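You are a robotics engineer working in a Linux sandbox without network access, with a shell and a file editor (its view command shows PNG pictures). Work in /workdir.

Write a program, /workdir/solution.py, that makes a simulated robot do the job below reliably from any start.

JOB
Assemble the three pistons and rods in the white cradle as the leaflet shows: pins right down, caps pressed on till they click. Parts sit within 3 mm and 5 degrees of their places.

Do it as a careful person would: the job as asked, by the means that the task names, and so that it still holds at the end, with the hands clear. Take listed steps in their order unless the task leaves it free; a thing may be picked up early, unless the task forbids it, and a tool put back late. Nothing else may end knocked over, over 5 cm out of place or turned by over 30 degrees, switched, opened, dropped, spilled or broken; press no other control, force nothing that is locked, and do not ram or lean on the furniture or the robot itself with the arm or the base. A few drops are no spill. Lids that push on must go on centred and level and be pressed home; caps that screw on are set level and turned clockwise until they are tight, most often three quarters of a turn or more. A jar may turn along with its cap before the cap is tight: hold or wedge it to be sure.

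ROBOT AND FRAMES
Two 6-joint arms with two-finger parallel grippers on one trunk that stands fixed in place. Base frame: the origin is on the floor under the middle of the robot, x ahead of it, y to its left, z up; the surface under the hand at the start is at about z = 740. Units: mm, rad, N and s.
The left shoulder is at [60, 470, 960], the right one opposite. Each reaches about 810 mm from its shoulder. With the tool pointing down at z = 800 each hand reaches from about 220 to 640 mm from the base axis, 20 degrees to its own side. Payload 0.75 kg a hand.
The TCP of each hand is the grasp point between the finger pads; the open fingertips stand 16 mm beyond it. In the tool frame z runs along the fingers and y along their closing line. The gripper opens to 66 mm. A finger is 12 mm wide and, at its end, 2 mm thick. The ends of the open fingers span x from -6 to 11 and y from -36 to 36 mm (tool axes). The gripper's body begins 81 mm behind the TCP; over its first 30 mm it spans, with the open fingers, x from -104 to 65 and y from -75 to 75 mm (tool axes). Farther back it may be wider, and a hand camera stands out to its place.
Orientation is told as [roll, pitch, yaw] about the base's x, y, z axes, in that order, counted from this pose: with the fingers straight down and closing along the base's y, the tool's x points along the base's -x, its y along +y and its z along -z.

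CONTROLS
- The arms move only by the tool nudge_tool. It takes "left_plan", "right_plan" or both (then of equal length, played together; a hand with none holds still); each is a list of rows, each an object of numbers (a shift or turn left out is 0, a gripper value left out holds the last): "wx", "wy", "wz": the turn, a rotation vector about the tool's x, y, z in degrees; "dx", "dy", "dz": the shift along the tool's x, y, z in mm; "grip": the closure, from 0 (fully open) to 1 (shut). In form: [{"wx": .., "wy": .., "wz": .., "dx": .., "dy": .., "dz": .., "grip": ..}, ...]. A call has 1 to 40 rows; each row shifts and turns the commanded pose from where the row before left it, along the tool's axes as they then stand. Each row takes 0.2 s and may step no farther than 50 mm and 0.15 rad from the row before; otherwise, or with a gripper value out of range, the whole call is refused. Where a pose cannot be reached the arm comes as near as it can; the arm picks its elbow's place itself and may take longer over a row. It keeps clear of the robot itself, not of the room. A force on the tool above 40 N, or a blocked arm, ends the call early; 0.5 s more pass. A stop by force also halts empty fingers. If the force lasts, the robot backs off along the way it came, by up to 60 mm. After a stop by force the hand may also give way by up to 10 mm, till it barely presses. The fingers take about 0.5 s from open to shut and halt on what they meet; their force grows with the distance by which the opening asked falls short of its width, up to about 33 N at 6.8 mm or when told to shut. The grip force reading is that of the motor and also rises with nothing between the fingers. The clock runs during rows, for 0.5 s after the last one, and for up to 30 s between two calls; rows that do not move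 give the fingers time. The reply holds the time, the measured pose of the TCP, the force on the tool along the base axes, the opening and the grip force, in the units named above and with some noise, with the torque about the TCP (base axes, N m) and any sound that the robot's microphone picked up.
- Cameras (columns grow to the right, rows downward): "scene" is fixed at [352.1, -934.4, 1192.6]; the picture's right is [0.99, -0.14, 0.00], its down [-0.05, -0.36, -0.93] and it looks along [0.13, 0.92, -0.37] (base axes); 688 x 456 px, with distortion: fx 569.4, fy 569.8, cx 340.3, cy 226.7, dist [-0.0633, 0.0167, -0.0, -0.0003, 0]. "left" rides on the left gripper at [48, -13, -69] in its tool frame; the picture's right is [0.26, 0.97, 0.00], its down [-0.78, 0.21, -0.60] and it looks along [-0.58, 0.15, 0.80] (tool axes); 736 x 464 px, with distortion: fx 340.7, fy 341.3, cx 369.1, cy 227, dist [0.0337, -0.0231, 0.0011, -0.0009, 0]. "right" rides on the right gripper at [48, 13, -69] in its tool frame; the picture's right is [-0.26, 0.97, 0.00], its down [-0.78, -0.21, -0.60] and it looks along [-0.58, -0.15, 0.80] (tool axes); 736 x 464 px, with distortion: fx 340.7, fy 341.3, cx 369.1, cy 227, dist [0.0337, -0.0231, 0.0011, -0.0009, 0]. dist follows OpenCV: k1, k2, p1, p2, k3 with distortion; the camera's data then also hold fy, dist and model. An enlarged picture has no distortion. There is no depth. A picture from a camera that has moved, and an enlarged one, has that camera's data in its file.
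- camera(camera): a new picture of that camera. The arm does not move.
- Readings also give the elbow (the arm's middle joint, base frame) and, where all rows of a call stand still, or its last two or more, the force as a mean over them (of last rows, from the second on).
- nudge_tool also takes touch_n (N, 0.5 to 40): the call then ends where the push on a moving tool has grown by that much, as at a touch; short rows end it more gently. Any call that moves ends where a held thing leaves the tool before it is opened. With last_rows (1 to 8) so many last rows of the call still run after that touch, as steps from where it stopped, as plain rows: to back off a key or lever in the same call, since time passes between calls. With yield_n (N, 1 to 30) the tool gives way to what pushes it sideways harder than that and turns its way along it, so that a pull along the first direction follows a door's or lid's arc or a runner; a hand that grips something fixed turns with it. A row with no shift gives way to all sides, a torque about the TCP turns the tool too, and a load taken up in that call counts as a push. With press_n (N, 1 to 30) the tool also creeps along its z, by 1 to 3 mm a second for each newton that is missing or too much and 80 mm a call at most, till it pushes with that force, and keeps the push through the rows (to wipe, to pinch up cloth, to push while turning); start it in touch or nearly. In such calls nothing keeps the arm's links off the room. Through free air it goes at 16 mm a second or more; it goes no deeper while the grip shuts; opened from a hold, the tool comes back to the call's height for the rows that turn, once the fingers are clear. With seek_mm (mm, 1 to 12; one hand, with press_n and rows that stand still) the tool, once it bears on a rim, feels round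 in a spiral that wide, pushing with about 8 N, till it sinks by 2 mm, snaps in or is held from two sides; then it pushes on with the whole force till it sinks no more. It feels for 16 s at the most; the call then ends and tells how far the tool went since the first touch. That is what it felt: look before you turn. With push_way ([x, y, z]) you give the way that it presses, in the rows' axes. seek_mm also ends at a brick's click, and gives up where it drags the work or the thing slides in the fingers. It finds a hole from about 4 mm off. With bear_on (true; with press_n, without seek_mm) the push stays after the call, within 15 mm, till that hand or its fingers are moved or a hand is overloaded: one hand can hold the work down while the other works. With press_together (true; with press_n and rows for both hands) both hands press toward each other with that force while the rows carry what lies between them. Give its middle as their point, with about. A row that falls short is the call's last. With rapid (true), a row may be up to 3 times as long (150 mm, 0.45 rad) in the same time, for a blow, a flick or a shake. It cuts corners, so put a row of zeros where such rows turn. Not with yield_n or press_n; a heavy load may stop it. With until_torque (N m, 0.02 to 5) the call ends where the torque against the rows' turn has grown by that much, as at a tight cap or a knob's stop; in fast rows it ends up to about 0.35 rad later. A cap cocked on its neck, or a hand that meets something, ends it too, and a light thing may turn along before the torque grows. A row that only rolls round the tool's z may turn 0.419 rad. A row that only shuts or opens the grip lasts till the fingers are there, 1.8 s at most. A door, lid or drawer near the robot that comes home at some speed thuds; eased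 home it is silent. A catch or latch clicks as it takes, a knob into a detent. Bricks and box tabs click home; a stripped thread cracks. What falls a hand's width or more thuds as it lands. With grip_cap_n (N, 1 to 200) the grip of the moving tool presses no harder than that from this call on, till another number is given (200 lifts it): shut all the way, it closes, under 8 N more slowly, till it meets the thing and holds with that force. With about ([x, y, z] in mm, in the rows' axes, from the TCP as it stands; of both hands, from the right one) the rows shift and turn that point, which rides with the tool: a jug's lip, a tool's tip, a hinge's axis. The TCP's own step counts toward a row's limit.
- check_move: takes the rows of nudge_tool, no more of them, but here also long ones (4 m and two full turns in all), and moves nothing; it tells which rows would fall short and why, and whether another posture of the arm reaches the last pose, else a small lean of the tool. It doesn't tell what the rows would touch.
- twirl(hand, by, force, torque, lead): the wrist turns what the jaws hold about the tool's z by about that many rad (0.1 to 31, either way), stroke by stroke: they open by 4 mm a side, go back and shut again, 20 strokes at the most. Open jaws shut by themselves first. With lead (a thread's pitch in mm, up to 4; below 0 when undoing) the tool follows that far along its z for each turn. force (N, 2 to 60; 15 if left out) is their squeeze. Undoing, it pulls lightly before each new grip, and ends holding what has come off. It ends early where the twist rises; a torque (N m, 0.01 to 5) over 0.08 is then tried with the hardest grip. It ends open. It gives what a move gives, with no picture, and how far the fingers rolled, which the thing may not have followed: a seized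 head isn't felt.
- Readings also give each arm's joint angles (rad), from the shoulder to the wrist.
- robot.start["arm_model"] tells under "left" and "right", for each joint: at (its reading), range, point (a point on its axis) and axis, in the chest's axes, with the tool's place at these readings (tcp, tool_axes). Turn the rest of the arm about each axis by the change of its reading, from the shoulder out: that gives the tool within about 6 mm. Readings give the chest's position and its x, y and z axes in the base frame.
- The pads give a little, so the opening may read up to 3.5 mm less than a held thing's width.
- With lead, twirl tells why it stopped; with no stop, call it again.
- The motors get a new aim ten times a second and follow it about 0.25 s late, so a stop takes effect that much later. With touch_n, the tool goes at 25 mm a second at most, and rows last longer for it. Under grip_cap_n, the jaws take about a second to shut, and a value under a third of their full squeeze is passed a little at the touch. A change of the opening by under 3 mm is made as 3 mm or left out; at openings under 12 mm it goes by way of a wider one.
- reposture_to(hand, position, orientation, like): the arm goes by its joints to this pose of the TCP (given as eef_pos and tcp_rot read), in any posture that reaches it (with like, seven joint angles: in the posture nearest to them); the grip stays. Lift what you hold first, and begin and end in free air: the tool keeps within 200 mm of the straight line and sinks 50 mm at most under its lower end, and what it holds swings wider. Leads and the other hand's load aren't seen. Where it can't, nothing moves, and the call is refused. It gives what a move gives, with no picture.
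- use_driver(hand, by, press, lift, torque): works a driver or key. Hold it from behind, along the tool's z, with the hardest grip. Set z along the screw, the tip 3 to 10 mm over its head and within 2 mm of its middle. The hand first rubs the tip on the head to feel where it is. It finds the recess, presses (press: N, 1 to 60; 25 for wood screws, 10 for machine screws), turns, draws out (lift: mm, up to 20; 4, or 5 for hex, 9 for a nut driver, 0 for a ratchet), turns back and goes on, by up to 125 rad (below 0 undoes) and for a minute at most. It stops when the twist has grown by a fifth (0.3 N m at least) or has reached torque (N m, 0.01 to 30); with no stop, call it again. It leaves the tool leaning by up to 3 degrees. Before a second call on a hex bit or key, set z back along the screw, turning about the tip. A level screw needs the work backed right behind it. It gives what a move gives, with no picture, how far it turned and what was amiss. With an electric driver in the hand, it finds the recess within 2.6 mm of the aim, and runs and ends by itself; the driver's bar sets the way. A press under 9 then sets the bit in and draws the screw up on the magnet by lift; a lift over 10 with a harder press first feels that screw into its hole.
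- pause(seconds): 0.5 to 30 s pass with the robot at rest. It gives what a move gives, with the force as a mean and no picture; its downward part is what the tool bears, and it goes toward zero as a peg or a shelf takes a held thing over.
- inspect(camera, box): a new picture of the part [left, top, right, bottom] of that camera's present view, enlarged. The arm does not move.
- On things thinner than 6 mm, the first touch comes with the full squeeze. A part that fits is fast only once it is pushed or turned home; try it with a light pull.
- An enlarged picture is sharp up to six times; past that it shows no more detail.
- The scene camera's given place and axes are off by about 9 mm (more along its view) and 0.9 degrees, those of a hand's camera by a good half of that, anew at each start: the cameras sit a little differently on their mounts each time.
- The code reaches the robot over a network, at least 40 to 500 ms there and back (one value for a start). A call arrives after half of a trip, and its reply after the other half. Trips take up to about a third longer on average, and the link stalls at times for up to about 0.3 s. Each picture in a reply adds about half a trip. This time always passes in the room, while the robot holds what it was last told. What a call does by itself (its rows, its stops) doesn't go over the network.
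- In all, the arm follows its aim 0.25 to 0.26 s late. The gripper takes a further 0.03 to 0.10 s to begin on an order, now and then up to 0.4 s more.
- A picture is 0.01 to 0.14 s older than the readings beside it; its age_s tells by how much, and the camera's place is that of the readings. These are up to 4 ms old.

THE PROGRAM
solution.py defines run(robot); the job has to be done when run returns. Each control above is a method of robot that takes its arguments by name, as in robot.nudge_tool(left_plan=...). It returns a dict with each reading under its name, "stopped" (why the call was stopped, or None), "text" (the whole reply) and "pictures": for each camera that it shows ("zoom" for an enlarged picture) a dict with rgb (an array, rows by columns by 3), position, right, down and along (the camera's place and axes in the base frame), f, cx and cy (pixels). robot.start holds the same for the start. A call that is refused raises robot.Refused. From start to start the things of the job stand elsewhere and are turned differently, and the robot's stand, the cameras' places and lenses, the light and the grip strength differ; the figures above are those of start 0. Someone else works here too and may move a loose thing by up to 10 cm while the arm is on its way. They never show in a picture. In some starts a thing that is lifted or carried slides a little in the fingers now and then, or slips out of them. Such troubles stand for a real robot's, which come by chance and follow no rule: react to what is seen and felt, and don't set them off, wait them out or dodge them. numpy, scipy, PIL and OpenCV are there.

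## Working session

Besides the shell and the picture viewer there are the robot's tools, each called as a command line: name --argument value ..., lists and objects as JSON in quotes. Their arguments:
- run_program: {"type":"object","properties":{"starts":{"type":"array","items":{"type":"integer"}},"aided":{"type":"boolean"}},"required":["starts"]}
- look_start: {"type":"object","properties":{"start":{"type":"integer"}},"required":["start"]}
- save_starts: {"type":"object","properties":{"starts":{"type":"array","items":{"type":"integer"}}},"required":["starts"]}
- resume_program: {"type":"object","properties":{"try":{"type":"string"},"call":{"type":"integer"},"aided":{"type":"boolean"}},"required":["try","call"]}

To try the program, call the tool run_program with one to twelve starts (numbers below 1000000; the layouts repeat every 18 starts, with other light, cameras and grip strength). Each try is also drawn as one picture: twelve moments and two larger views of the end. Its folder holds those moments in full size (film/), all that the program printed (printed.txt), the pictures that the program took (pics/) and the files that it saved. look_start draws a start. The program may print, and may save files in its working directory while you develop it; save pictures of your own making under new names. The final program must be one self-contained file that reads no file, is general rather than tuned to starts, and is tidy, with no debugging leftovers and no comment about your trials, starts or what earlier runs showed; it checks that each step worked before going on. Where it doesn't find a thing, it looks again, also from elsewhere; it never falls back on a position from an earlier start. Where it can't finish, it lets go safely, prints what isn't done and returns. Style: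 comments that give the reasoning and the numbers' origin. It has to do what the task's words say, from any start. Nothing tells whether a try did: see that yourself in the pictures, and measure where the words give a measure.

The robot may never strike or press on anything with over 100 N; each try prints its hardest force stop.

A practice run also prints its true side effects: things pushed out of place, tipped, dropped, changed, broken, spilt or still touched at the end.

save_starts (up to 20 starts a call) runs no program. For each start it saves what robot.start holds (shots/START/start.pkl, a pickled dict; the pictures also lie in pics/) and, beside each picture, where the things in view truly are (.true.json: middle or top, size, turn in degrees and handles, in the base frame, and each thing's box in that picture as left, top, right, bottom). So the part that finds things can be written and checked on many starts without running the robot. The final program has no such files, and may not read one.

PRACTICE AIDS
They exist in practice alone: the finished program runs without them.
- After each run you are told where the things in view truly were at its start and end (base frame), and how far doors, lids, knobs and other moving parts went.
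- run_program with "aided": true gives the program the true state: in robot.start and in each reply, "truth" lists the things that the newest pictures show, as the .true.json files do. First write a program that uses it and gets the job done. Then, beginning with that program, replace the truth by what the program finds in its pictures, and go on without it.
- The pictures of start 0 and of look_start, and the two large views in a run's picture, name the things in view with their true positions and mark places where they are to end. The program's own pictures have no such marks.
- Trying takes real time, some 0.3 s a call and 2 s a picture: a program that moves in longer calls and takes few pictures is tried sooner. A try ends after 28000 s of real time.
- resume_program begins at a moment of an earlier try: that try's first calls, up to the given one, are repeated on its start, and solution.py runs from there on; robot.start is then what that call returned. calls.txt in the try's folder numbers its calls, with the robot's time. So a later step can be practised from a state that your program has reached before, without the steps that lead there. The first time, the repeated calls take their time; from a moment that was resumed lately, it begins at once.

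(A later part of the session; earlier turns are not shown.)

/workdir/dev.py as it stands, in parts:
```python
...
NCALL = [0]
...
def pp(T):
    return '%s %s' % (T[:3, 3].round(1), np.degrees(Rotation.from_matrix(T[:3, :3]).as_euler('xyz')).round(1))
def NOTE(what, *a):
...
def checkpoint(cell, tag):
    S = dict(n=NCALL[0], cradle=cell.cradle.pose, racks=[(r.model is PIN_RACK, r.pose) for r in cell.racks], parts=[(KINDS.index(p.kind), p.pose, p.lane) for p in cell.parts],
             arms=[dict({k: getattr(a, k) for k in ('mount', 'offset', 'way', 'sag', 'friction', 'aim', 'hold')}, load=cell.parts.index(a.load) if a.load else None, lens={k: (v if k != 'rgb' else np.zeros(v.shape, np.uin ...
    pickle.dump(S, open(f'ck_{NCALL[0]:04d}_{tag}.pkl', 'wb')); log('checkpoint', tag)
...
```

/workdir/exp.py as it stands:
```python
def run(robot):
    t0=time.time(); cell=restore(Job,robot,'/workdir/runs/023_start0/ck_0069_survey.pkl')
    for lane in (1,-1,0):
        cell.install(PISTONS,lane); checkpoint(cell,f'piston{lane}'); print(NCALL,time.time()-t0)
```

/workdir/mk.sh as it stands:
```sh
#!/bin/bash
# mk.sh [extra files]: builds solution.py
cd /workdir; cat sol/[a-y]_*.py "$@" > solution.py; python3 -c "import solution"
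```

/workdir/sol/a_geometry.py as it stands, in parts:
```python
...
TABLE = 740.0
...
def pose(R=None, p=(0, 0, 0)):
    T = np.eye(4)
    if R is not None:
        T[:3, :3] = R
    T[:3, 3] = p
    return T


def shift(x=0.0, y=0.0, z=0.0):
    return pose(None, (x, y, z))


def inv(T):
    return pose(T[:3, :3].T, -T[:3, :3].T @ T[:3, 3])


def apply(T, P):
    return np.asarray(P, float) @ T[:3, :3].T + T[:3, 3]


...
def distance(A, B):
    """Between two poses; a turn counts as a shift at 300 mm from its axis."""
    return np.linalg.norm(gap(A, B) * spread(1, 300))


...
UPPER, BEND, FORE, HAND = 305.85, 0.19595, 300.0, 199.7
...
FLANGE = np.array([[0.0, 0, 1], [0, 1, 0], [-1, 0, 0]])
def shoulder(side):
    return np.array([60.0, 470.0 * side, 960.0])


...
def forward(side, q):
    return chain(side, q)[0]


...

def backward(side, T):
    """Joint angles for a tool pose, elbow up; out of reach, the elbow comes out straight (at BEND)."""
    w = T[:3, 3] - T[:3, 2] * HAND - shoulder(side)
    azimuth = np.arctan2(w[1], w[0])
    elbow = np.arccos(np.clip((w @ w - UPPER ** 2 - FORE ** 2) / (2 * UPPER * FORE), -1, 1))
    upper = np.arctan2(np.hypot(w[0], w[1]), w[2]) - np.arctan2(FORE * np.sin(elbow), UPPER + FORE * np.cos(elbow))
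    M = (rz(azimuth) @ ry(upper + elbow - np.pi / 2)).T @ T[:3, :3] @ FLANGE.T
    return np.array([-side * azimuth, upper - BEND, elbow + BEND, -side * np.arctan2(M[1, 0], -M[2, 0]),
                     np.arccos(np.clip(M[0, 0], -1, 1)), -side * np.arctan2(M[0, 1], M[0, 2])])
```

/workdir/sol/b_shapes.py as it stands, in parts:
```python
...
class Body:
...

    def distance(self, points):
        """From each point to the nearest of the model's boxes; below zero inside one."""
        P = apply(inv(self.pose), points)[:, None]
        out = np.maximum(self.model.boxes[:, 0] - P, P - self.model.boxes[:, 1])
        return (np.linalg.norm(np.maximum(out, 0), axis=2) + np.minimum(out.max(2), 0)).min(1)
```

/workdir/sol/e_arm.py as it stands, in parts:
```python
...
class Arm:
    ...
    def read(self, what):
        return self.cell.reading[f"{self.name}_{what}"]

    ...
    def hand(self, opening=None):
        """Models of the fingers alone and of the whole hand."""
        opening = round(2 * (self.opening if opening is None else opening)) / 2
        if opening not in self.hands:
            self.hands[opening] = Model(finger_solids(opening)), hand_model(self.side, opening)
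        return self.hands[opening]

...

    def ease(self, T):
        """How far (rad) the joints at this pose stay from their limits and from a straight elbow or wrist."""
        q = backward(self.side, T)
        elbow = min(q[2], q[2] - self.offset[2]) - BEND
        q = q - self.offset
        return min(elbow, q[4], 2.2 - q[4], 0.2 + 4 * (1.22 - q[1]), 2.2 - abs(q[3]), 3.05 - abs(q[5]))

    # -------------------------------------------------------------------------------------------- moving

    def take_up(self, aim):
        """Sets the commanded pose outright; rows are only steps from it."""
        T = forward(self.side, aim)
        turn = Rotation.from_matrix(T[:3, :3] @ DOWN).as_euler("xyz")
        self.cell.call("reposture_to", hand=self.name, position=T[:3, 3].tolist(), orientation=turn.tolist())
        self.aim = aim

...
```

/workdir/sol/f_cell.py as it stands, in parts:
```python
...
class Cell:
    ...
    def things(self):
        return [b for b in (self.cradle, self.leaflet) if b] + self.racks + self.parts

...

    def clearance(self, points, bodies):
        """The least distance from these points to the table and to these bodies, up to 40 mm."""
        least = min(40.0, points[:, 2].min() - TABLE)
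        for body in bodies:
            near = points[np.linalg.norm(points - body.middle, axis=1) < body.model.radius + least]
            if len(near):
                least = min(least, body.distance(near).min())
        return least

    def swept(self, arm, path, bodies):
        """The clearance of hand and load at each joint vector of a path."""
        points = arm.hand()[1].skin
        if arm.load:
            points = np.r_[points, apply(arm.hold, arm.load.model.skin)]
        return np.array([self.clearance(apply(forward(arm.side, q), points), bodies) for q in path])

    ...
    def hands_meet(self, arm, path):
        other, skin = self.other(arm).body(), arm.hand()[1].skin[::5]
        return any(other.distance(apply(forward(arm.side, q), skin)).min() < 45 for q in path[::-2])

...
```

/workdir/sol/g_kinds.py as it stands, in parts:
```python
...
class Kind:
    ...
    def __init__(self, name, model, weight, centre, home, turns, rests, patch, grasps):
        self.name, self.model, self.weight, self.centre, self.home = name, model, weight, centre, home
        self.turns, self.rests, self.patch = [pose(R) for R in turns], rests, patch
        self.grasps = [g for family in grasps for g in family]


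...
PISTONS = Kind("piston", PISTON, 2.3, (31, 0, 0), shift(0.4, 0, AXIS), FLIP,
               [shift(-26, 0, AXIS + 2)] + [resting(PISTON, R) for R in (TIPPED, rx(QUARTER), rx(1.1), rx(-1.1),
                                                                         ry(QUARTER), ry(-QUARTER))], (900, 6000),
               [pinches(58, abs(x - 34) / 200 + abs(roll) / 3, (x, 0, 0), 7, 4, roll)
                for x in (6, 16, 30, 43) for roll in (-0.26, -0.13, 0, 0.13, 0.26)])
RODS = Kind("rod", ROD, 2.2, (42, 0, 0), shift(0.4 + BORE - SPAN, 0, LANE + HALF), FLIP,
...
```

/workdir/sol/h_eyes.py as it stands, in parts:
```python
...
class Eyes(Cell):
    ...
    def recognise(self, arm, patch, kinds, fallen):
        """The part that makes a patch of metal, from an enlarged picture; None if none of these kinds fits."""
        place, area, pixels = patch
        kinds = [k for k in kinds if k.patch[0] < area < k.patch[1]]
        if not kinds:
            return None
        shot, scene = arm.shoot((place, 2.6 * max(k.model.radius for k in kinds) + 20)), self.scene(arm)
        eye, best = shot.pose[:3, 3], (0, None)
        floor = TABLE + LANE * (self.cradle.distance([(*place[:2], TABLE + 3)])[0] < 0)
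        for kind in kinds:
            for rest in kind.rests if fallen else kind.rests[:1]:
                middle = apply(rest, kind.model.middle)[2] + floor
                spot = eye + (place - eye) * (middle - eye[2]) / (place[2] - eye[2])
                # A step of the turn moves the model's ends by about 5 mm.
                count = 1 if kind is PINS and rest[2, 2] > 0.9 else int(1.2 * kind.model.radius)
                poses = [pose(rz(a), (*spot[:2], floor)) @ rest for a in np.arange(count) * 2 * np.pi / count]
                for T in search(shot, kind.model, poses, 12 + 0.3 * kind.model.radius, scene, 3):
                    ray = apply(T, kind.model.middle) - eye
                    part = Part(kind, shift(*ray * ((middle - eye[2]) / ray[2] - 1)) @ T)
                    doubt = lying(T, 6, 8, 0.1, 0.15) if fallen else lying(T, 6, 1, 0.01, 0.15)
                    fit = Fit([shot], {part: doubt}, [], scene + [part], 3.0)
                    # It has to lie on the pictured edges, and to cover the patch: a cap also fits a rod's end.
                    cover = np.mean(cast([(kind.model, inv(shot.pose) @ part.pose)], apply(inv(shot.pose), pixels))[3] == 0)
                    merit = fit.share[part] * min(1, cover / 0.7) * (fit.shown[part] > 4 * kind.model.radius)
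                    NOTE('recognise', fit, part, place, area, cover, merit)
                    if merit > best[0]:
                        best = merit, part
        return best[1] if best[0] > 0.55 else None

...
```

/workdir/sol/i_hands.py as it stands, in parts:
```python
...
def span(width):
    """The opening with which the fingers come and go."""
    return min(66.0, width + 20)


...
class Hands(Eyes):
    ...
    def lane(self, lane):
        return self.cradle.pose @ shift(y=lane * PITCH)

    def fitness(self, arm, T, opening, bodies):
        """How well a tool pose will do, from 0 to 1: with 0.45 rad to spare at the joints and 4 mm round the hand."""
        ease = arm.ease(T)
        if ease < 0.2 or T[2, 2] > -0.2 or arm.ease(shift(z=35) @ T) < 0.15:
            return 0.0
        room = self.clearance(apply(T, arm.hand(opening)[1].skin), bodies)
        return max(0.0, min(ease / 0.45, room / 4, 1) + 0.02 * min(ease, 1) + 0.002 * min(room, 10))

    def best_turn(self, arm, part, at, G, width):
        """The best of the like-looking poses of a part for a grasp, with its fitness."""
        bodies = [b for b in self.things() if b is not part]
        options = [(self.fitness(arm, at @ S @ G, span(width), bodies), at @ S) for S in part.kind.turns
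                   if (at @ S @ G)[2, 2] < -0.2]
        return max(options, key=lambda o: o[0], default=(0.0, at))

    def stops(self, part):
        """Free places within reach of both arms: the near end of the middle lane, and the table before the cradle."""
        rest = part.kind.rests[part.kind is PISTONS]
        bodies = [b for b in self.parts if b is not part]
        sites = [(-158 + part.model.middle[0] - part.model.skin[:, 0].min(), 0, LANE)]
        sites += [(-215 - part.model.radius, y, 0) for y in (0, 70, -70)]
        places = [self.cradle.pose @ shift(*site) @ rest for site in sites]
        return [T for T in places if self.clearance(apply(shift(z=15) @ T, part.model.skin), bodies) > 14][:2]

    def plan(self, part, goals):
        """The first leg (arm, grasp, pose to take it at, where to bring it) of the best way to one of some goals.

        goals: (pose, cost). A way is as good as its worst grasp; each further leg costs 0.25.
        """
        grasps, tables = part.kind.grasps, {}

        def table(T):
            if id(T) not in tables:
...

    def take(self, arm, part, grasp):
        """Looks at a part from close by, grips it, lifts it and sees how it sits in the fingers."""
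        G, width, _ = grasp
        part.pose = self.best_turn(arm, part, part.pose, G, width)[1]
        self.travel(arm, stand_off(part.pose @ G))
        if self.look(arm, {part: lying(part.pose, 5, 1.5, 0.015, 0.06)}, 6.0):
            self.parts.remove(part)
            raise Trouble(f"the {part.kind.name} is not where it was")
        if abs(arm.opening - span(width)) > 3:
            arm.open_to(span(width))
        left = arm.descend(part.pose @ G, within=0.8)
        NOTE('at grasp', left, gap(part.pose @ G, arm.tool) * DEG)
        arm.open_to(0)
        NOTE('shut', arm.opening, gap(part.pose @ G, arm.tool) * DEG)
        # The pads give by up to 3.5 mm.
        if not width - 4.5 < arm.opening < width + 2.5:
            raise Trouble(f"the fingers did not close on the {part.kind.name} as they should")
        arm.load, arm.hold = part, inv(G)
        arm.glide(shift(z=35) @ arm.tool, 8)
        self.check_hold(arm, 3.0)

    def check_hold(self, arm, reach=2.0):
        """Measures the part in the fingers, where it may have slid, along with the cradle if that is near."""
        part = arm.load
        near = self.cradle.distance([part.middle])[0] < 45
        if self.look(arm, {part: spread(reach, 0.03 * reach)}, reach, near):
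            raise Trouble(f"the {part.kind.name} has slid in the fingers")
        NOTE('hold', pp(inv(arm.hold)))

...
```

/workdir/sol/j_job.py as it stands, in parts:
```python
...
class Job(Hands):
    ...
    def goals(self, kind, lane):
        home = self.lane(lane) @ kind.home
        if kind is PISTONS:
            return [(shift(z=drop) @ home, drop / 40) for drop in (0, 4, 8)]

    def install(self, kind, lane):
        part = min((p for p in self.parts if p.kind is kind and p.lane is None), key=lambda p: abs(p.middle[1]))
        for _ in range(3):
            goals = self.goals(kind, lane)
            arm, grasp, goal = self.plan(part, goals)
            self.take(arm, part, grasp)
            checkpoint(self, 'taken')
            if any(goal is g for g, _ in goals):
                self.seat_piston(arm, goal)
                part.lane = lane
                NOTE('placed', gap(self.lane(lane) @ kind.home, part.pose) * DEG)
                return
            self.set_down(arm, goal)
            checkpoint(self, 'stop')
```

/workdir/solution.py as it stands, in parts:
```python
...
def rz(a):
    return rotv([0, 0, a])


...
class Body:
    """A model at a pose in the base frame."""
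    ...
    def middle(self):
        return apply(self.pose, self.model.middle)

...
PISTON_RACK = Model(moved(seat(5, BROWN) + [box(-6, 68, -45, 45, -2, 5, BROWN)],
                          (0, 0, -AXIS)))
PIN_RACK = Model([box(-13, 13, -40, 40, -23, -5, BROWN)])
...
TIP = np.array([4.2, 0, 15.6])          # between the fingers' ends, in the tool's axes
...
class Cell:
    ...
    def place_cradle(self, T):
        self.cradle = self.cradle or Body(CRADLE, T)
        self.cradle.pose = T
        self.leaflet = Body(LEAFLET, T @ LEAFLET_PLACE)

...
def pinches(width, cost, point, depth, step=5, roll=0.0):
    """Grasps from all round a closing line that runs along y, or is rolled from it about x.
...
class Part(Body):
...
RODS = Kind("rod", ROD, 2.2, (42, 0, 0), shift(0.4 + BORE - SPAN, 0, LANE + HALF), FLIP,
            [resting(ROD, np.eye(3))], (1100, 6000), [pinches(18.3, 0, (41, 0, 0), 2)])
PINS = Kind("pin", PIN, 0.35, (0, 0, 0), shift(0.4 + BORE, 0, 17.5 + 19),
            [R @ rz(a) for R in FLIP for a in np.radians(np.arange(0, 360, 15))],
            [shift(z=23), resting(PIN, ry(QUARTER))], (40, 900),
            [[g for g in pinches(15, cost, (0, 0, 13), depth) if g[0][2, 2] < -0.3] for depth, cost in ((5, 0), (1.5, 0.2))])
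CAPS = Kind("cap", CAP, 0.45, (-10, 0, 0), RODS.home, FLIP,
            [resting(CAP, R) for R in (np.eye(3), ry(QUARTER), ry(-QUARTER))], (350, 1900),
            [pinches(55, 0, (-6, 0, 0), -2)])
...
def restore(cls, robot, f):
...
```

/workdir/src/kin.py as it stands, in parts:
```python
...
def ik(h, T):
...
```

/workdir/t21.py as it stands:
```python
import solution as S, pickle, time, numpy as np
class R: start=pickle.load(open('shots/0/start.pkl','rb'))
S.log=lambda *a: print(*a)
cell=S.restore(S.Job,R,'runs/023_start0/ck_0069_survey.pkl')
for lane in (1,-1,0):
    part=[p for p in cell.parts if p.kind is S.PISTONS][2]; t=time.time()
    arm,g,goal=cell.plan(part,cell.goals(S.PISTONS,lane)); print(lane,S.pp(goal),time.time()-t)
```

```bash
cd /workdir && python3 - <<'E'
p='sol/a_geometry.py'; s=open(p).read()
a=s.index('def backward(')
s=s[:a]+'''def backward(side, T):
    """Joint angles for a tool pose, or a stack of them, elbow up; out of reach, the elbow comes out straight."""
    x, y, z = (T[..., :3, 3] - T[..., :3, 2] * HAND - shoulder(side)).T
    azimuth = np.arctan2(y, x)
    elbow = np.arccos(np.clip((x * x + y * y + z * z - UPPER ** 2 - FORE ** 2) / (2 * UPPER * FORE), -1, 1))
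    upper = np.arctan2(np.hypot(x, y), z) - np.arctan2(FORE * np.sin(elbow), UPPER + FORE * np.cos(elbow))
    ca, sa, cp, sp = np.cos(azimuth), np.sin(azimuth), np.sin(upper + elbow), -np.cos(upper + elbow)
    fore = np.array([[cp * ca, cp * sa, -sp], [-sa, ca, 0 * ca], [sp * ca, sp * sa, cp]])
    M = np.einsum("ij...,...jk->ik...", fore, T[..., :3, :3] @ FLANGE.T)
    return np.array([-side * azimuth, upper - BEND, elbow + BEND, -side * np.arctan2(M[1, 0], -M[2, 0]),
                     np.arccos(np.clip(M[0, 0], -1, 1)), -side * np.arctan2(M[0, 1], M[0, 2])]).T


'''
open(p,'w').write(s)
p='sol/e_arm.py'; s=open(p).read()
a=s.index('        q = backward(self.side, T)\n        elbow'); b=s.index('    # -------------------------------------------------------------------------------------------- moving')
s=s[:a]+'''        q = (backward(self.side, T) - self.offset).T
        elbow = q[2] + min(0, self.offset[2]) - BEND
        return np.min([elbow, q[4], 2.2 - q[4], 0.2 + 4 * (1.22 - q[1]), 2.2 - abs(q[3]), 3.05 - abs(q[5])], axis=0)

'''+s[b:]
open(p,'w').write(s)
p='sol/b_shapes.py'; s=open(p).read()
a=s.index('    def distance(self, points)')
s=s[:a]+'''    def distance(self, points, most=1000.0):
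        """From the nearest of these points to the model's boxes, up to most; below zero inside one."""
        P, (lo, hi) = apply(inv(self.pose), points), self.model.boxes.transpose(1, 0, 2)
        P = P[((P > lo.min(0) - most) & (P < hi.max(0) + most)).all(1), None]
        out = np.maximum(lo - P, P - hi)
        return (np.linalg.norm(np.maximum(out, 0), axis=2) + np.minimum(out.max(2), 0)).min(initial=most)


'''
open(p,'w').write(s)
p='sol/f_cell.py'; s=open(p).read()
a=s.index('    def clearance(self'); b=s.index('    def swept(')
s=s[:a]+'''    def clearance(self, points, bodies, most=25.0):
        """The least distance from these points to the table and to these bodies, up to most."""
        least, lo, hi = min(most, points[:, 2].min() - TABLE), points.min(0), points.max(0)
        for body in bodies:
            if least > 0 and np.linalg.norm(np.clip(body.middle, lo, hi) - body.middle) < body.model.radius + least:
                least = body.distance(points, least)
        return least

'''+s[b:]
s=s.replace("other.distance(apply(forward(arm.side, q), skin)).min() < 45","other.distance(apply(forward(arm.side, q), skin), 50) < 45")
open(p,'w').write(s)
p='sol/h_eyes.py'; s=open(p).read()
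s=s.replace("TABLE + 3)])[0] < 0","TABLE + 3)]) < 0")
open(p,'w').write(s)
p='sol/g_kinds.py'; s=open(p).read()
s=s.replace("self.turns, self.rests, self.patch = [pose(R) for R in turns], rests, patch","self.turns, self.rests, self.patch = np.array([pose(R) for R in turns]), rests, patch")
open(p,'w').write(s)
p='sol/i_hands.py'; s=open(p).read()
s=s.replace("[part.middle])[0] < 45","[part.middle]) < 45")
a=s.index('    def fitness('); b=s.index('    def stops(')
s=s[:a]+'''    def best_turn(self, arm, part, at, G, width):
        """How well a grasp will do on a part at a pose, from 0 to about 1, and the like-looking pose that suits it.

        Full marks take 0.45 rad to spare at the joints, there and just above, and 4 mm of room round the hand.
        """
        poses = at @ part.kind.turns
        poses = poses[(poses @ G)[:, 2, 2] < -0.2]
        best = 0.0, at
        if len(poses):
            eases = np.minimum(arm.ease(poses @ G), arm.ease(shift(z=35) @ poses @ G) + 0.05)
            bodies = [b for b in self.things() if b is not part]
            for k in np.argsort(-eases):
                if eases[k] < 0.2 or best[0] > min(1, eases[k] / 0.45):
                    break
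                room = self.clearance(apply(poses[k] @ G, arm.hand(span(width))[1].skin), bodies, 8)
                fitness = min(eases[k] / 0.45, room / 4, 1) + 0.02 * min(eases[k], 1) + 0.002 * room
                best = max(best, (fitness, poses[k]), key=lambda b: b[0])
        return best

'''+s[b:]
open(p,'w').write(s)
E
./mk.sh dev.py exp.py; cat >> t21.py <<'E'
print(len(cell.arms[0].hand()[1].skin))
for drop in (0,4,8):
  at=S.shift(z=drop)@cell.lane(0)@S.PISTONS.home
  for arm in cell.arms:
    rows=[]
    for G,w,c in S.PISTONS.grasps:
        T=at@G
        if T[2,2]<-0.2 and arm.ease(T)>0.1:
            room=cell.clearance(S.apply(T,arm.hand(66)[1].skin),[cell.cradle],8)
            rows.append((min(arm.ease(T)/.45,room/4),G[0,3],np.degrees(np.arcsin(G[0,2])),np.degrees(np.arcsin(G[2,1])),arm.ease(T),arm.ease(S.shift(z=35)@T),room,*S.backward(arm.side,T)[1:3]))
    print(drop,arm.name,arm.offset); print(np.array(sorted(rows)[::-1][:4]))
E
python3 t21.py
```

```text
plan piston [np.float64(1.08), np.float64(0.98), np.float64(0.88)] left [41.  0.  9.] 36.0 roll 0.0
1 [595.4 119.  777.7] [0.  0.  6.4] 4.412463903427124
plan piston [np.float64(-9.0), np.float64(-9.0), np.float64(-9.0), np.float64(0.72), np.float64(0.69)] left [45.  0.  9.] 16.0 roll 0.0
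-1 [448.8  12.2 787.5] [  0.  -15.3   6.4] 7.0782694816589355
plan piston [np.float64(-9.0), np.float64(-9.0), np.float64(-9.0), np.float64(-0.08), np.float64(-9.24)] left [45.  0.  9.] 16.0 roll 0.0
0 [448.8  12.2 787.5] [  0.  -15.3   6.4] 6.604758024215698
1235
0 left [ 0.01 -0.    0.   -0.    0.01  0.03]
[[ -0.9    1.22  56.    -7.45   0.13   0.43  -3.59   1.24   0.69]
 [ -0.94   1.81  52.    -7.45   0.13   0.43  -3.78   1.24   0.65]
 [ -0.98   2.42  48.    -7.45   0.1    0.38  -3.93   1.24   0.6 ]
 [ -1.41   5.    32.   -14.9    0.12   0.29  -5.65   1.24   0.5 ]]
0 right [-0.01  0.    0.    0.01  0.05 -0.1 ]
[]
4 left [ 0.01 -0.    0.   -0.    0.01  0.03]
[[ 0.09  0.65 60.   -7.45  0.12  0.44  0.36  1.24  0.72]
 [ 0.03  1.22 56.   -7.45  0.16  0.47  0.13  1.23  0.7 ]
 [-0.02  1.81 52.   -7.45  0.17  0.46 -0.07  1.23  0.66]
 [-0.05  2.42 48.   -7.45  0.14  0.41 -0.22  1.24  0.6 ]]
4 right [-0.01  0.    0.    0.01  0.05 -0.1 ]
[]
8 left [ 0.01 -0.    0.   -0.    0.01  0.03]
[[ 0.46  1.81 52.   -7.45  0.21  0.49  3.93  1.22  0.66]
 [ 0.45  1.22 56.   -7.45  0.2   0.5   4.13  1.22  0.7 ]
 [ 0.38  2.42 48.   -7.45  0.17  0.42  3.78  1.23  0.61]
 [ 0.36  0.65 60.   -7.45  0.16  0.48  4.36  1.23  0.73]]
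8 right [-0.01  0.    0.    0.01  0.05 -0.1 ]
[]
```

```bash
cd /workdir && cat > sim.py <<'E'
import solution as S, pickle, time, numpy as np
from solution import *
L=pickle.load(open('/workdir/layouts.pkl','rb'))
class R: start=pickle.load(open('/workdir/shots/0/start.pkl','rb'))
S.log=lambda *a: None
def make(s):
    cell=restore(Job,R,'/workdir/runs/023_start0/ck_0069_survey.pkl'); o,yaw,T=L[s]
    for a in cell.arms: a.offset=np.zeros(6)
    cell.place_cradle(pose(rz(yaw),(*o,TABLE))); cell.parts=[]; cell.racks=[]
    for t in T:
        k={'piston':PISTONS,'connecting rod':RODS,'gudgeon pin':PINS,'big-end cap':CAPS}.get(t['name'])
        if k:
            P=pose(rz(np.radians(t['yaw']+90)),t['centre'])@shift(*-k.model.middle); cell.parts.append(Part(k,P))
            if k is PISTONS: cell.racks.append(Body(PISTON_RACK,P))
            if k is PINS: cell.racks.append(Body(PIN_RACK,P))
    return cell
def desc(G): return 'x%3.0f lean%3.0f roll%3.0f'%(apply(G,TIP)[0],np.degrees(np.arcsin(G[0,2])),np.degrees(np.arcsin(G[2,1])))
E
cat > t22.py <<'E'
from sim import *
PISTONS.grasps=[g for x in (6,16,28,43) for roll in (-0.26,-0.13,0,0.13,0.26) for d in (7,4) for g in pinches(58,0,(x,0,0),d,4,roll) if g[0][2,2]<0 and g[0][0,2]>0.2]
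for s in (4,14,7,6,10,12,0,11):
    cell=make(s); ps=sorted([p for p in cell.parts if p.kind is PISTONS],key=lambda p:p.middle[1]); part=ps[2]; cell.parts=[p for p in cell.parts if p not in ps[:2]]
    tab=lambda T:np.array([[cell.best_turn(a,part,T,G,w)[0] for G,w,_ in PISTONS.grasps] for a in cell.arms])
    rack=tab(part.pose); stop=tab(cell.stops(part)[0]); print(s,L[s][0].round())
    for dx,dz in ((0,8),(0,12),(-8,10.5),(-16,10.5),(-24,10.5)):
        t=tab(cell.lane(0)@shift(dx,0,dz)@PISTONS.home); line='   %3d %4.1f'%(dx,dz)
        for src in (rack,stop):
            b=np.minimum(t,src); a,g=np.unravel_index(b.argmax(),b.shape); line+=' | %.2f %-5s %s'%(b.max(),cell.arms[a].name,desc(PISTONS.grasps[g][0]))
        print(line)
E
python3 t22.py
```

```text
4 [619. -14.]
     0  8.0 | 0.00 left  x  7 lean 12 roll-15 | 0.67 right x  9 lean 56 roll  7
     0 12.0 | 0.00 left  x  7 lean 12 roll-15 | 0.72 right x  9 lean 56 roll  7
    -8 10.5 | 0.00 left  x  7 lean 12 roll-15 | 0.85 right x  9 lean 52 roll  7
   -16 10.5 | 0.00 left  x  7 lean 12 roll-15 | 1.01 right x  9 lean 48 roll  7
   -24 10.5 | 0.00 left  x  7 lean 12 roll-15 | 1.03 right x 19 lean 48 roll  7
14 [608.  -8.]
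     0  8.0 | 0.00 left  x  7 lean 12 roll-15 | 0.78 right x  9 lean 56 roll  7
     0 12.0 | 0.00 left  x  7 lean 12 roll-15 | 0.85 right x  9 lean 52 roll  7
    -8 10.5 | 0.00 left  x  7 lean 12 roll-15 | 1.01 right x  9 lean 48 roll  7
   -16 10.5 | 0.00 left  x  7 lean 12 roll-15 | 1.02 right x  9 lean 44 roll  7
   -24 10.5 | 0.00 left  x  7 lean 12 roll-15 | 1.03 right x  9 lean 40 roll  7
7 [600.  -2.]
     0  8.0 | 0.00 left  x  7 lean 12 roll-15 | 0.79 right x  9 lean 56 roll  7
     0 12.0 | 0.00 left  x  7 lean 12 roll-15 | 0.87 right x  9 lean 56 roll  7
    -8 10.5 | 0.00 left  x  7 lean 12 roll-15 | 1.02 right x  9 lean 52 roll  7
   -16 10.5 | 0.00 left  x  7 lean 12 roll-15 | 1.03 right x  9 lean 44 roll  7
   -24 10.5 | 0.00 left  x  7 lean 12 roll-15 | 1.03 right x 19 lean 48 roll  7
6 [609.  15.]
     0  8.0 | 0.00 left  x  7 lean 12 roll-15 | 0.38 left  x  9 lean 44 roll-15
     0 12.0 | 0.00 left  x  7 lean 12 roll-15 | 0.61 left  x  9 lean 52 roll-15
    -8 10.5 | 0.00 left  x  7 lean 12 roll-15 | 0.65 left  x  9 lean 60 roll-15
   -16 10.5 | 0.00 left  x  7 lean 12 roll-15 | 0.87 left  x 19 lean 48 roll-15
   -24 10.5 | 0.00 left  x  7 lean 12 roll-15 | 1.02 left  x 19 lean 48 roll-15
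10 [609.  15.]
     0  8.0 | 0.00 left  x  7 lean 12 roll-15 | 0.38 left  x  9 lean 44 roll-15
     0 12.0 | 0.00 left  x  7 lean 12 roll-15 | 0.61 left  x  9 lean 52 roll-15
    -8 10.5 | 0.00 left  x  7 lean 12 roll-15 | 0.65 left  x  9 lean 60 roll-15
   -16 10.5 | 0.00 left  x  7 lean 12 roll-15 | 0.87 left  x 19 lean 48 roll-15
   -24 10.5 | 0.00 left  x  7 lean 12 roll-15 | 1.02 left  x 19 lean 48 roll-15
12 [610.  20.]
     0  8.0 | 0.00 left  x  7 lean 12 roll-15 | 0.39 left  x  9 lean 40 roll-15
     0 12.0 | 0.00 left  x  7 lean 12 roll-15 | 0.69 left  x  9 lean 60 roll-15
    -8 10.5 | 0.00 left  x  7 lean 12 roll-15 | 0.84 left  x 19 lean 48 roll-15
   -16 10.5 | 0.00 left  x  7 lean 12 roll-15 | 1.02 left  x 19 lean 44 roll-15
   -24 10.5 | 0.00 left  x  7 lean 12 roll-15 | 1.02 left  x 19 lean 48 roll-15
0 [610.  36.]
     0  8.0 | 0.00 left  x  7 lean 12 roll-15 | 0.57 left  x  9 lean 52 roll -7
     0 12.0 | 0.00 left  x  7 lean 12 roll-15 | 1.02 left  x 19 lean 48 roll-15
    -8 10.5 | 0.00 left  x  7 lean 12 roll-15 | 1.02 left  x 19 lean 40 roll-15
   -16 10.5 | 0.00 left  x  7 lean 12 roll-15 | 1.03 left  x  9 lean 52 roll -7
   -24 10.5 | 0.00 left  x  7 lean 12 roll-15 | 1.03 left  x  9 lean 48 roll -7
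11 [617. -43.]
     0  8.0 | 0.00 left  x  7 lean 12 roll-15 | 1.02 right x  9 lean 52 roll  7
     0 12.0 | 0.00 left  x  7 lean 12 roll-15 | 1.03 right x  9 lean 44 roll  7
    -8 10.5 | 0.00 left  x  7 lean 12 roll-15 | 1.03 right x 19 lean 48 roll  7
   -16 10.5 | 0.00 left  x  7 lean 12 roll-15 | 1.03 right x 19 lean 44 roll  7
   -24 10.5 | 0.00 left  x  7 lean 12 roll-15 | 1.03 right x  9 lean 48 roll  0
```

```bash
cd /workdir && python3 - <<'E'
p='sol/i_hands.py'; s=open(p).read()
a=s.index('    def best_turn('); b=s.index('    def stops(')
s=s[:a]+'''    def reach(self, arm, tools):
        """Marks for a stack of tool poses: 0 below 0.2 rad to spare at the joints, there or just above; 1 from 0.45."""
        flat = tools.reshape(-1, 4, 4)
        ease = np.minimum(arm.ease(flat), arm.ease(shift(z=35) @ flat) + 0.05) * (flat[:, 2, 2] < -0.2)
        return ((ease > 0.2) * (np.minimum(ease / 0.45, 1) + 0.1 * np.minimum(ease, 0.8))).reshape(tools.shape[:-2])

    def best_turn(self, arm, part, at, G, width):
        """Marks for a grasp on a part at a pose, full ones with 4 mm of room; and the like-looking pose to use."""
        poses, best = at @ part.kind.turns, (0.0, at)
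        marks, bodies = self.reach(arm, poses @ G), [b for b in self.things() if b is not part]
        for k in np.argsort(-marks):
            if marks[k] <= best[0]:
                break
            room = self.clearance(apply(poses[k] @ G, arm.hand(span(width))[1].skin), bodies, 4)
            best = max(best, (marks[k] * room / 4, poses[k]), key=lambda b: b[0])
        return best

    def leg(self, part, A, B):
        """The best arm and grasp for taking a part from one pose to another, as (marks, arm, grasp)."""
        grasps, best = part.kind.grasps, (0.0, None, None)
        held = part.kind.turns[:, None] @ np.array([G for G, _, _ in grasps])
        bound = np.array([np.minimum(self.reach(arm, A @ held).max(0), self.reach(arm, B @ held).max(0))
                          for arm in self.arms]) * [1 - cost for _, _, cost in grasps]
        for a, g in zip(*np.unravel_index(np.argsort(-bound, axis=None), bound.shape)):
            if bound[a, g] <= best[0]:
                break
            arm, (G, width, cost) = self.arms[a], grasps[g]
            marks = min(self.best_turn(arm, part, T, G, width)[0] for T in (A, B)) * (1 - cost)
            best = max(best, (marks, arm, grasps[g]), key=lambda b: b[0])
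        return best

'''+s[b:]
a=s.index('    def plan('); b=s.index('    def take(')
s=s[:a]+'''    def plan(self, part, goals, start=None, legs=2):
        """The first leg of the best way to one of some goals (pose, cost), as (marks, arm, grasp, pose to bring it to).

        A way is as good as its worst grasp; each further leg costs a third.
        """
        start = part.pose if start is None else start
        ways = []
        for goal, cost in goals:
            marks, arm, grasp = self.leg(part, start, goal)
            ways.append((marks * (1 - cost), arm, grasp, goal))
        for stop in self.stops(part) if legs > 1 else ():
            if max(w[0] for w in ways) < 0.62 and distance(stop, start) > 15:
                marks, arm, grasp = self.leg(part, start, stop)
                ways.append((min(marks, marks and self.plan(part, goals, stop, legs - 1)[0]) * 2 / 3, arm, grasp, stop))
        return max(ways, key=lambda w: w[0])

'''+s[b:]
open(p,'w').write(s)
p='sol/g_kinds.py'; s=open(p).read()
s=s.replace('''[pinches(58, abs(x - 34) / 200 + abs(roll) / 3, (x, 0, 0), 7, 4, roll)
                for x in (6, 16, 30, 43) for roll in (-0.26, -0.13, 0, 0.13, 0.26)])''','''[pinches(58, abs(x - 34) / 200 + abs(roll) / 3 + (7 - depth) / 40, (x, 0, 0), depth, 4, roll)
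                for x in (6, 16, 30, 43) for roll in (-0.26, -0.13, 0, 0.13, 0.26) for depth in (7, 4)])''')
open(p,'w').write(s)
p='sol/j_job.py'; s=open(p).read()
s=s.replace('''            arm, grasp, goal = self.plan(part, goals)
''','''            marks, arm, grasp, goal = self.plan(part, goals)
            NOTE('plan', kind.name, lane, round(marks, 2), arm.name, desc(grasp[0]), pp(inv(self.cradle.pose) @ goal))
''')
open(p,'w').write(s)
E
cat >> dev.py <<'E'
def desc(G): return 'x%3.0f z%3.0f lean%3.0f roll%3.0f' % (*apply(G, TIP)[::2], np.degrees(np.arctan2(G[0, 2], -G[2, 2])), np.degrees(np.arcsin(G[2, 1])))
E
sed -i '/^def desc/d' sim.py
cat > exp.py <<'E'
def run(robot):
    t0=time.time(); cell=restore(Job,robot,'/workdir/runs/023_start0/ck_0069_survey.pkl')
    for lane in (0,1,-1):
        cell.install(PISTONS,lane); checkpoint(cell,f'piston{lane}'); print(NCALL,time.time()-t0)
E
./mk.sh dev.py exp.py; cat > t22.py <<'E'
from sim import *
for s in (0,4,6,12,11):
    cell=make(s); ps=sorted([p for p in cell.parts if p.kind is PISTONS],key=lambda p:p.middle[1])
    for part,lane in zip(ps,(0,1,-1)):
        for _ in range(2):
            t=time.time(); goals=cell.goals(PISTONS,lane); m,arm,g,goal=cell.plan(part,goals); print(s,lane,'%.2f'%m,arm.name,desc(g[0]),pp(inv(cell.cradle.pose)@goal),'%.1fs'%(time.time()-t))
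            part.pose=goal
            if any(goal is q for q,_ in goals): break
E
python3 t22.py
```

```text
0 0 0.23 left x 45 z -7 lean 20 roll  0 [-157.1    0.    46.8] [  0.  -15.3   0. ] 1.4s
0 0 0.34 left x  9 z -2 lean 52 roll -7 [ 0.4 -0.  45. ] [0. 0. 0.] 0.9s
0 1 0.86 left x 47 z  6 lean148 roll  0 [ 0.4 90.  37. ] [0. 0. 0.] 0.6s
0 -1 0.57 left x 45 z -7 lean 16 roll  0 [-157.1    0.    46.8] [  0.  -15.3   0. ] 1.2s
0 -1 0.86 right x 22 z -4 lean 56 roll  0 [  0.4 -90.   41. ] [0. 0. 0.] 0.5s
4 0 0.27 left x 47 z -6 lean 36 roll  0 [-157.1    0.    46.8] [  0.  -15.3  -0. ] 0.9s
4 0 0.40 right x  9 z -2 lean 56 roll  7 [ 0.4  0.  45. ] [0. 0. 0.] 0.5s
4 1 0.55 left x 45 z -7 lean 16 roll  0 [-279.     0.    18.8] [  0.  -15.3  -0. ] 2.2s
4 1 0.82 left x 11 z -5 lean 48 roll  0 [ 0.4 90.  41. ] [0. 0. 0.] 0.6s
4 -1 0.62 left x 45 z -7 lean 20 roll -7 [-157.1    0.    46.8] [  0.  -15.3  -0. ] 0.5s
4 -1 0.94 right x 48 z -5 lean 44 roll  7 [  0.4 -90.   37. ] [0. 0. 0.] 0.2s
6 0 0.08 left x 46 z  6 lean156 roll  0 [-157.1   -0.    46.8] [  0.  -15.3  -0. ] 0.8s
6 0 0.13 left x  9 z -3 lean 49 roll-15 [ 0.4 -0.  45. ] [0. 0. 0.] 0.4s
6 1 0.85 left x 48 z -5 lean 48 roll  0 [ 0.4 90.  37. ] [0. 0. 0.] 0.4s
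6 -1 0.62 left x 45 z -7 lean 20 roll  0 [-157.1   -0.    46.8] [  0.  -15.3  -0. ] 1.3s
6 -1 0.93 right x 36 z -4 lean 52 roll  0 [  0.4 -90.   41. ] [0. 0. 0.] 0.6s
12 0 0.12 left x 46 z -6 lean 24 roll  0 [-157.1   -0.    46.8] [  0.  -15.3  -0. ] 0.8s
12 0 0.18 left x  9 z -3 lean 49 roll-15 [ 0.4  0.  45. ] [0. 0. 0.] 0.6s
12 1 0.80 left x 48 z -5 lean 48 roll  0 [ 0.4 90.  37. ] [0. 0. 0.] 0.7s
12 -1 0.61 left x 45 z -7 lean 16 roll  0 [-157.1   -0.    46.8] [  0.  -15.3  -0. ] 1.5s
12 -1 0.92 right x 36 z -4 lean 56 roll  0 [  0.4 -90.   41. ] [0. 0. 0.] 0.6s
11 0 0.45 left x 46 z -6 lean 24 roll -7 [-157.1    0.    46.8] [  0.  -15.3   0. ] 1.4s
11 0 0.68 right x 12 z -4 lean 52 roll  7 [ 0.4  0.  45. ] [0. 0. 0.] 0.5s
11 1 0.47 left x 46 z -6 lean 24 roll -7 [-157.1    0.    46.8] [  0.  -15.3   0. ] 1.7s
11 1 0.71 left x 22 z -4 lean 56 roll -7 [ 0.4 90.  45. ] [0. 0. 0.] 0.5s
11 -1 0.64 left x 46 z -6 lean 24 roll -7 [-157.1    0.    46.8] [  0.  -15.3   0. ] 0.4s
11 -1 1.01 right x 47 z  6 lean144 roll  0 [  0.4 -90.   37. ] [0. 0. 0.] 0.3s
```

resume_program --try "023_start0" --call 69

```text
start 0: the program ran to its end; ended at 286 s after 150 calls; force stops 0; side effects: none; picture: runs/024_start0/film.png
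truly, at the start (base frame, mm): piston middle [571.0, 422.0, 779.0], turned -83.0 degrees; connecting rod middle [641.0, -169.0, 748.0], turned -83.0 degrees; gudgeon pin middle [445.0, 344.0, 763.0], turned -83.0 degrees; piston middle [582.0, 332.0, 779.0], turned -83.0 degrees; connecting rod middle [696.0, -252.0, 748.0], turned -97.0 degrees; gudgeon pin middle [451.0, 296.0, 763.0], turned -83.0 degrees; piston middle [593.0, 243.0, 779.0], turned -83.0 degrees; connecting rod middle [640.0, -374.0, 748.0], turned -62.0 degrees; gudgeon pin middle [457.0, 249.0, 763.0], turned -83.0 degrees; big-end cap middle [388.0, -166.0, 748.0], turned -94.0 degrees; big-end cap middle [579.0, -249.0, 748.0], turned -90.0 degrees; big-end cap middle [518.0, -374.0, 748.0], turned -107.0 degrees
truly, at the end (base frame, mm): piston middle [649.0, -53.0, 779.0], turned -83.0 degrees; connecting rod middle [641.0, -169.0, 748.0], turned -83.0 degrees; gudgeon pin middle [445.0, 344.0, 763.0], turned -83.0 degrees; piston middle [628.0, 126.0, 779.0], turned -83.0 degrees; connecting rod middle [696.0, -252.0, 748.0], turned -97.0 degrees; gudgeon pin middle [451.0, 296.0, 763.0], turned -83.0 degrees; piston middle [637.0, 37.0, 779.0], turned -84.0 degrees; connecting rod middle [640.0, -374.0, 748.0], turned -62.0 degrees; gudgeon pin middle [457.0, 249.0, 763.0], turned -83.0 degrees; big-end cap middle [388.0, -166.0, 748.0], turned -94.0 degrees; big-end cap middle [579.0, -249.0, 748.0], turned -90.0 degrees; big-end cap middle [518.0, -374.0, 748.0], turned -107.0 degrees; leaflet middle [811.0, 43.0, 873.0], turned -81.0 degrees
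[129] 61.4479193687439
[162] 102.65974998474121
[219] 177.54537296295166
```

```bash
cd /workdir && cut -c1-200 runs/024_start0/log.txt
```

```text
[69] plan piston 0 0.24 left x 45 z -7 lean 20 roll  0 [-157.1    0.    46.8] [  0.  -15.3   0. ]
[71] look piston share 0.74 shown 1021 [561.2 235.8 778.7] [-0.1  0.1  6.3] moved [ 0.19  0.06 -0.36 -0.07  0.06  0.08] sd [0.22 0.16 0.32 0.51 0.4  0.31]
[76] at grasp [-1.19  0.44 -1.04] [-1.45 -0.61 -0.58 -0.2   0.11 -0.13]
[77] shut 57.0 [-1.45 -0.61 -0.58 -0.08  0.11 -0.13]
[79] look piston share 0.74 shown 953 [562.3 235.6 815.6] [-0.4  0.8  6.3] moved [-0.85  0.05 -0.99 -0.29  0.7  -0.12] sd [0.14 0.14 0.16 0.45 0.23 0.3 ]
[79] hold [44.7 -0.  11.1] [ 179.7   20.7 -180. ]
[79] checkpoint taken
[81] look piston share 0.82 shown 952 [449.9   9.5 813.9] [  0.2 -17.1   5.8] moved [-0.24  0.1  -0.47  0.07 -1.01 -0.3 ] sd [0.12 0.1  0.13 0.46 0.22 0.27]
[81] hold [45.2  0.1 10.7] [ 179.8   19.7 -179.7]
[92] lowered [ 1.95 -0.47 -1.61 -1.43 -2.2  -0.18]
[96] look piston share 0.73 shown 994 [450.2  11.6 788.6] [ -0.3 -15.5   5.6] moved [ 1.51 -0.72  0.73 -0.53 -0.2  -0.73] sd [0.26 0.19 0.38 0.59 0.52 0.33]
[96] checkpoint stop
[96] plan piston 0 0.36 left x  9 z -2 lean 52 roll -7 [ 0.4  0.  45. ] [0. 0. 0.]
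[98] look piston share 0.74 shown 882 [450.2  11.4 788.8] [ -0.3 -15.4   6.1] moved [ 0.02 -0.2   0.15  0.18  0.06  0.5 ] sd [0.35 0.14 0.16 0.37 0.24 0.35]
[104] at grasp [-0.08  0.06  0.07] [-0.08 -0.08  0.14 -0.1   0.44  0.04]
[105] shut 57.0 [-0.18 -0.51  0.28  0.11  0.47  0.13]
[107] look piston share 0.83 shown 426 [451.7   9.3 826.2] [  0.5 -15.8   4.8] moved [-0.39 -0.05 -0.29  0.39 -0.24 -0.2 ] sd [0.32 0.17 0.08 0.34 0.3  0.49]
[107] hold [-0.1  1.5 10.6] [-167.5   51.1 -169.9]
[107] checkpoint taken
[110] look cradle share 0.70 shown 1712 [604.4  29.5 741. ] [ 0.1 -0.1  6.3] moved  sd [0.22 0.11 0.13 0.1  0.13 0.1 ]
[110] look piston share 0.83 shown 857 [606.7  32.  809.8] [ 1.3 -0.6  6.7] moved [ 0.48 -0.31 -0.09  0.14 -0.29  0.61] sd [0.23 0.11 0.06 0.26 0.24 0.35]
[110] hold [-0.5  1.8 10.7] [-167.3   50.8 -170.4]
[115] over [ 1.34  0.41  4.88  0.84 -0.39 -0.41]
[124] down [ 0.72  1.95 -6.26  1.86  0.34 -1.31]
[129] look cradle share 0.80 shown 2097 [604.8  29.4 740.8] [ 0.1 -0.1  6.4] moved  sd [0.23 0.07 0.09 0.07 0.11 0.09]
[129] look piston share 0.73 shown 1771 [604.2  30.2 778.4] [ 0.3 -0.1  5.8] moved [-0.4   0.7   0.45  0.22 -0.09 -0.56] sd [0.38 0.11 0.13 0.33 0.18 0.28]
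[129] placed [-0.73  0.85  0.65  0.22 -0.02 -0.67]
[129] checkpoint piston0
[129] plan piston 1 0.84 left x 47 z -6 lean 32 roll  0 [ 0.4 90.  37. ] [0. 0. 0.]
[131] look piston share 0.77 shown 958 [551.7 325.2 778.3] [-0.1 -0.1  6.4] moved [ 0.67 -0.74 -0.49 -0.05  0.01  0.18] sd [0.24 0.14 0.24 0.47 0.25 0.32]
[137] at grasp [-1.75  0.89 -0.29] [-1.55 -1.09  0.62 -0.07  0.04 -0.07]
[138] shut 57.0 [-2.23  0.52  1.05 -0.13 -0.02 -0.26]
[140] look piston share 0.70 shown 946 [554.8 325.9 815.8] [-0.2 -0.2  6.2] moved [-1.29  0.45 -0.14  0.14  0.15 -0.61] sd [0.16 0.16 0.11 0.43 0.18 0.33]
[140] hold [43.3  0.   9.8] [-179.8   32.2 -179.3]
[140] checkpoint taken
[143] look cradle share 0.59 shown 259 [604.8  29.5 740.6] [ 0.1 -0.1  6.4] moved  sd [0.26 0.14 0.33 0.16 0.16 0.16]
[143] look piston share 0.71 shown 1873 [592.  118.8 807.7] [ 0.7 -0.6  5.6] moved [-0.64  0.12 -0.21 -0.12 -0.57 -0.31] sd [0.12 0.1  0.09 0.32 0.17 0.23]
[143] hold [44.   0.1  9.5] [-180.    31.6 -179.1]
[151] over [ 1.14 -0.13 10.55  0.23 -0.09 -0.18]
[157] down [ 1.39 -1.51  0.93 -0.02 -0.38 -0.45]
[162] look cradle share 0.67 shown 520 [604.1  29.3 740.6] [ 0.1 -0.1  6.5] moved  sd [0.25 0.1  0.3  0.14 0.14 0.13]
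[162] look piston share 0.74 shown 1922 [595.8 118.1 778.4] [-0.1 -0.3  6.4] moved [ 0.68 -0.88  0.88 -0.15 -0.16 -0.05] sd [0.22 0.09 0.21 0.4  0.25 0.24]
[162] placed [ 1.48 -0.75  0.71 -0.14 -0.14 -0.12]
[162] checkpoint piston1
[162] plan piston -1 0.61 left x 45 z -7 lean 16 roll  0 [-157.1   -0.    46.8] [  0.  -15.3  -0. ]
[164] look piston share 0.76 shown 973 [541.1 414.7 778.5] [ 0.  -0.1  6.2] moved [ 0.25 -0.36 -0.38  0.03 -0.08 -0.08] sd [0.2  0.15 0.3  0.53 0.41 0.32]
[171] at grasp [-0.89  0.1  -0.9 ] [-1.05 -0.17 -0.64  0.1  -0.16  0.04]
[172] shut 57.0 [-2.18 -0.41 -0.3   0.19 -0.45 -0.07]
[174] look piston share 0.71 shown 945 [544.  414.7 815.3] [-2.   0.3  6.9] moved [-0.85 -0.5  -0.48 -1.57  0.92  0.77] sd [0.14 0.14 0.18 0.52 0.27 0.29]
[174] hold [45.4 -0.4 10.6] [178.3  16.9 178.8]
[174] checkpoint taken
[176] look piston share 0.83 shown 946 [446.5  12.2 811.6] [  1.5 -16.1   5.4] moved [-0.27  0.16 -0.2   0.88 -0.52 -0.42] sd [0.12 0.12 0.14 0.63 0.23 0.28]
[176] hold [45.7 -0.  10.4] [179.3  16.4 179.5]
[184] lowered [ 2.46 -2.01 -0.36 -0.81 -1.02 -0.08]
[188] look piston share 0.63 shown 881 [446.7   8.8 787.1] [  0.5 -15.9   5.9] moved [-1.5  -2.42  0.46  0.23 -0.48 -0.58] sd [0.36 0.26 0.5  0.71 0.61 0.45]
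[188] checkpoint stop
[188] plan piston -1 0.92 right x 36 z -4 lean 56 roll  0 [  0.4 -90.   41. ] [0. 0. 0.]
[191] look piston share 0.58 shown 901 [450.3   9.8 788.9] [  0.3 -15.7   6.2] moved [ 4.09  0.65  0.7  -0.05  0.23  0.35] sd [0.3  0.14 0.12 0.33 0.22 0.41]
[197] at grasp [-0.2  -1.   -1.09] [-1.3   0.99 -0.   -0.08  0.62 -0.45]
[198] shut 57.2 [-1.84  0.51  1.33 -0.04  0.53 -0.33]
[200] look piston share 0.85 shown 395 [454.5  10.7 824.4] [  0.1 -15.9   7.2] moved [-0.84 -0.03 -1.65  0.36 -0.06  0.23] sd [0.16 0.18 0.07 0.33 0.35 0.54]
[200] hold [26.1 -0.   9.9] [-179.4   55.9 -179.7]
[200] checkpoint taken
[202] look piston share 0.89 shown 398 [618.6 -61.1 814. ] [-0.3 -0.8  6.8] moved [ 0.4   0.1  -0.02  0.04 -0.18 -0.35] sd [0.16 0.18 0.08 0.34 0.39 0.63]
[202] hold [25.7  0.   9.9] [-179.3   55.8 -179.3]
[209] over [ 1.36 -0.35  7.44 -0.62 -0.42  0.61]
[214] down [ 1.04 -0.05 -3.25 -0.51 -0.53  0.55]
[219] look cradle share 0.85 shown 138 [604.9  30.3 740.9] [ 0.  -0.1  6.5] moved  sd [0.5  0.21 0.39 0.17 0.17 0.17]
[219] look piston share 0.73 shown 1642 [615.  -59.8 778.9] [ 0.1 -0.1  6.6] moved [0.44 0.3  1.25 0.07 0.06 0.1 ] sd [0.31 0.12 0.12 0.26 0.16 0.27]
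[219] placed [-0.55 -0.65  1.02  0.1   0.05  0.06]
[219] checkpoint piston-1
```

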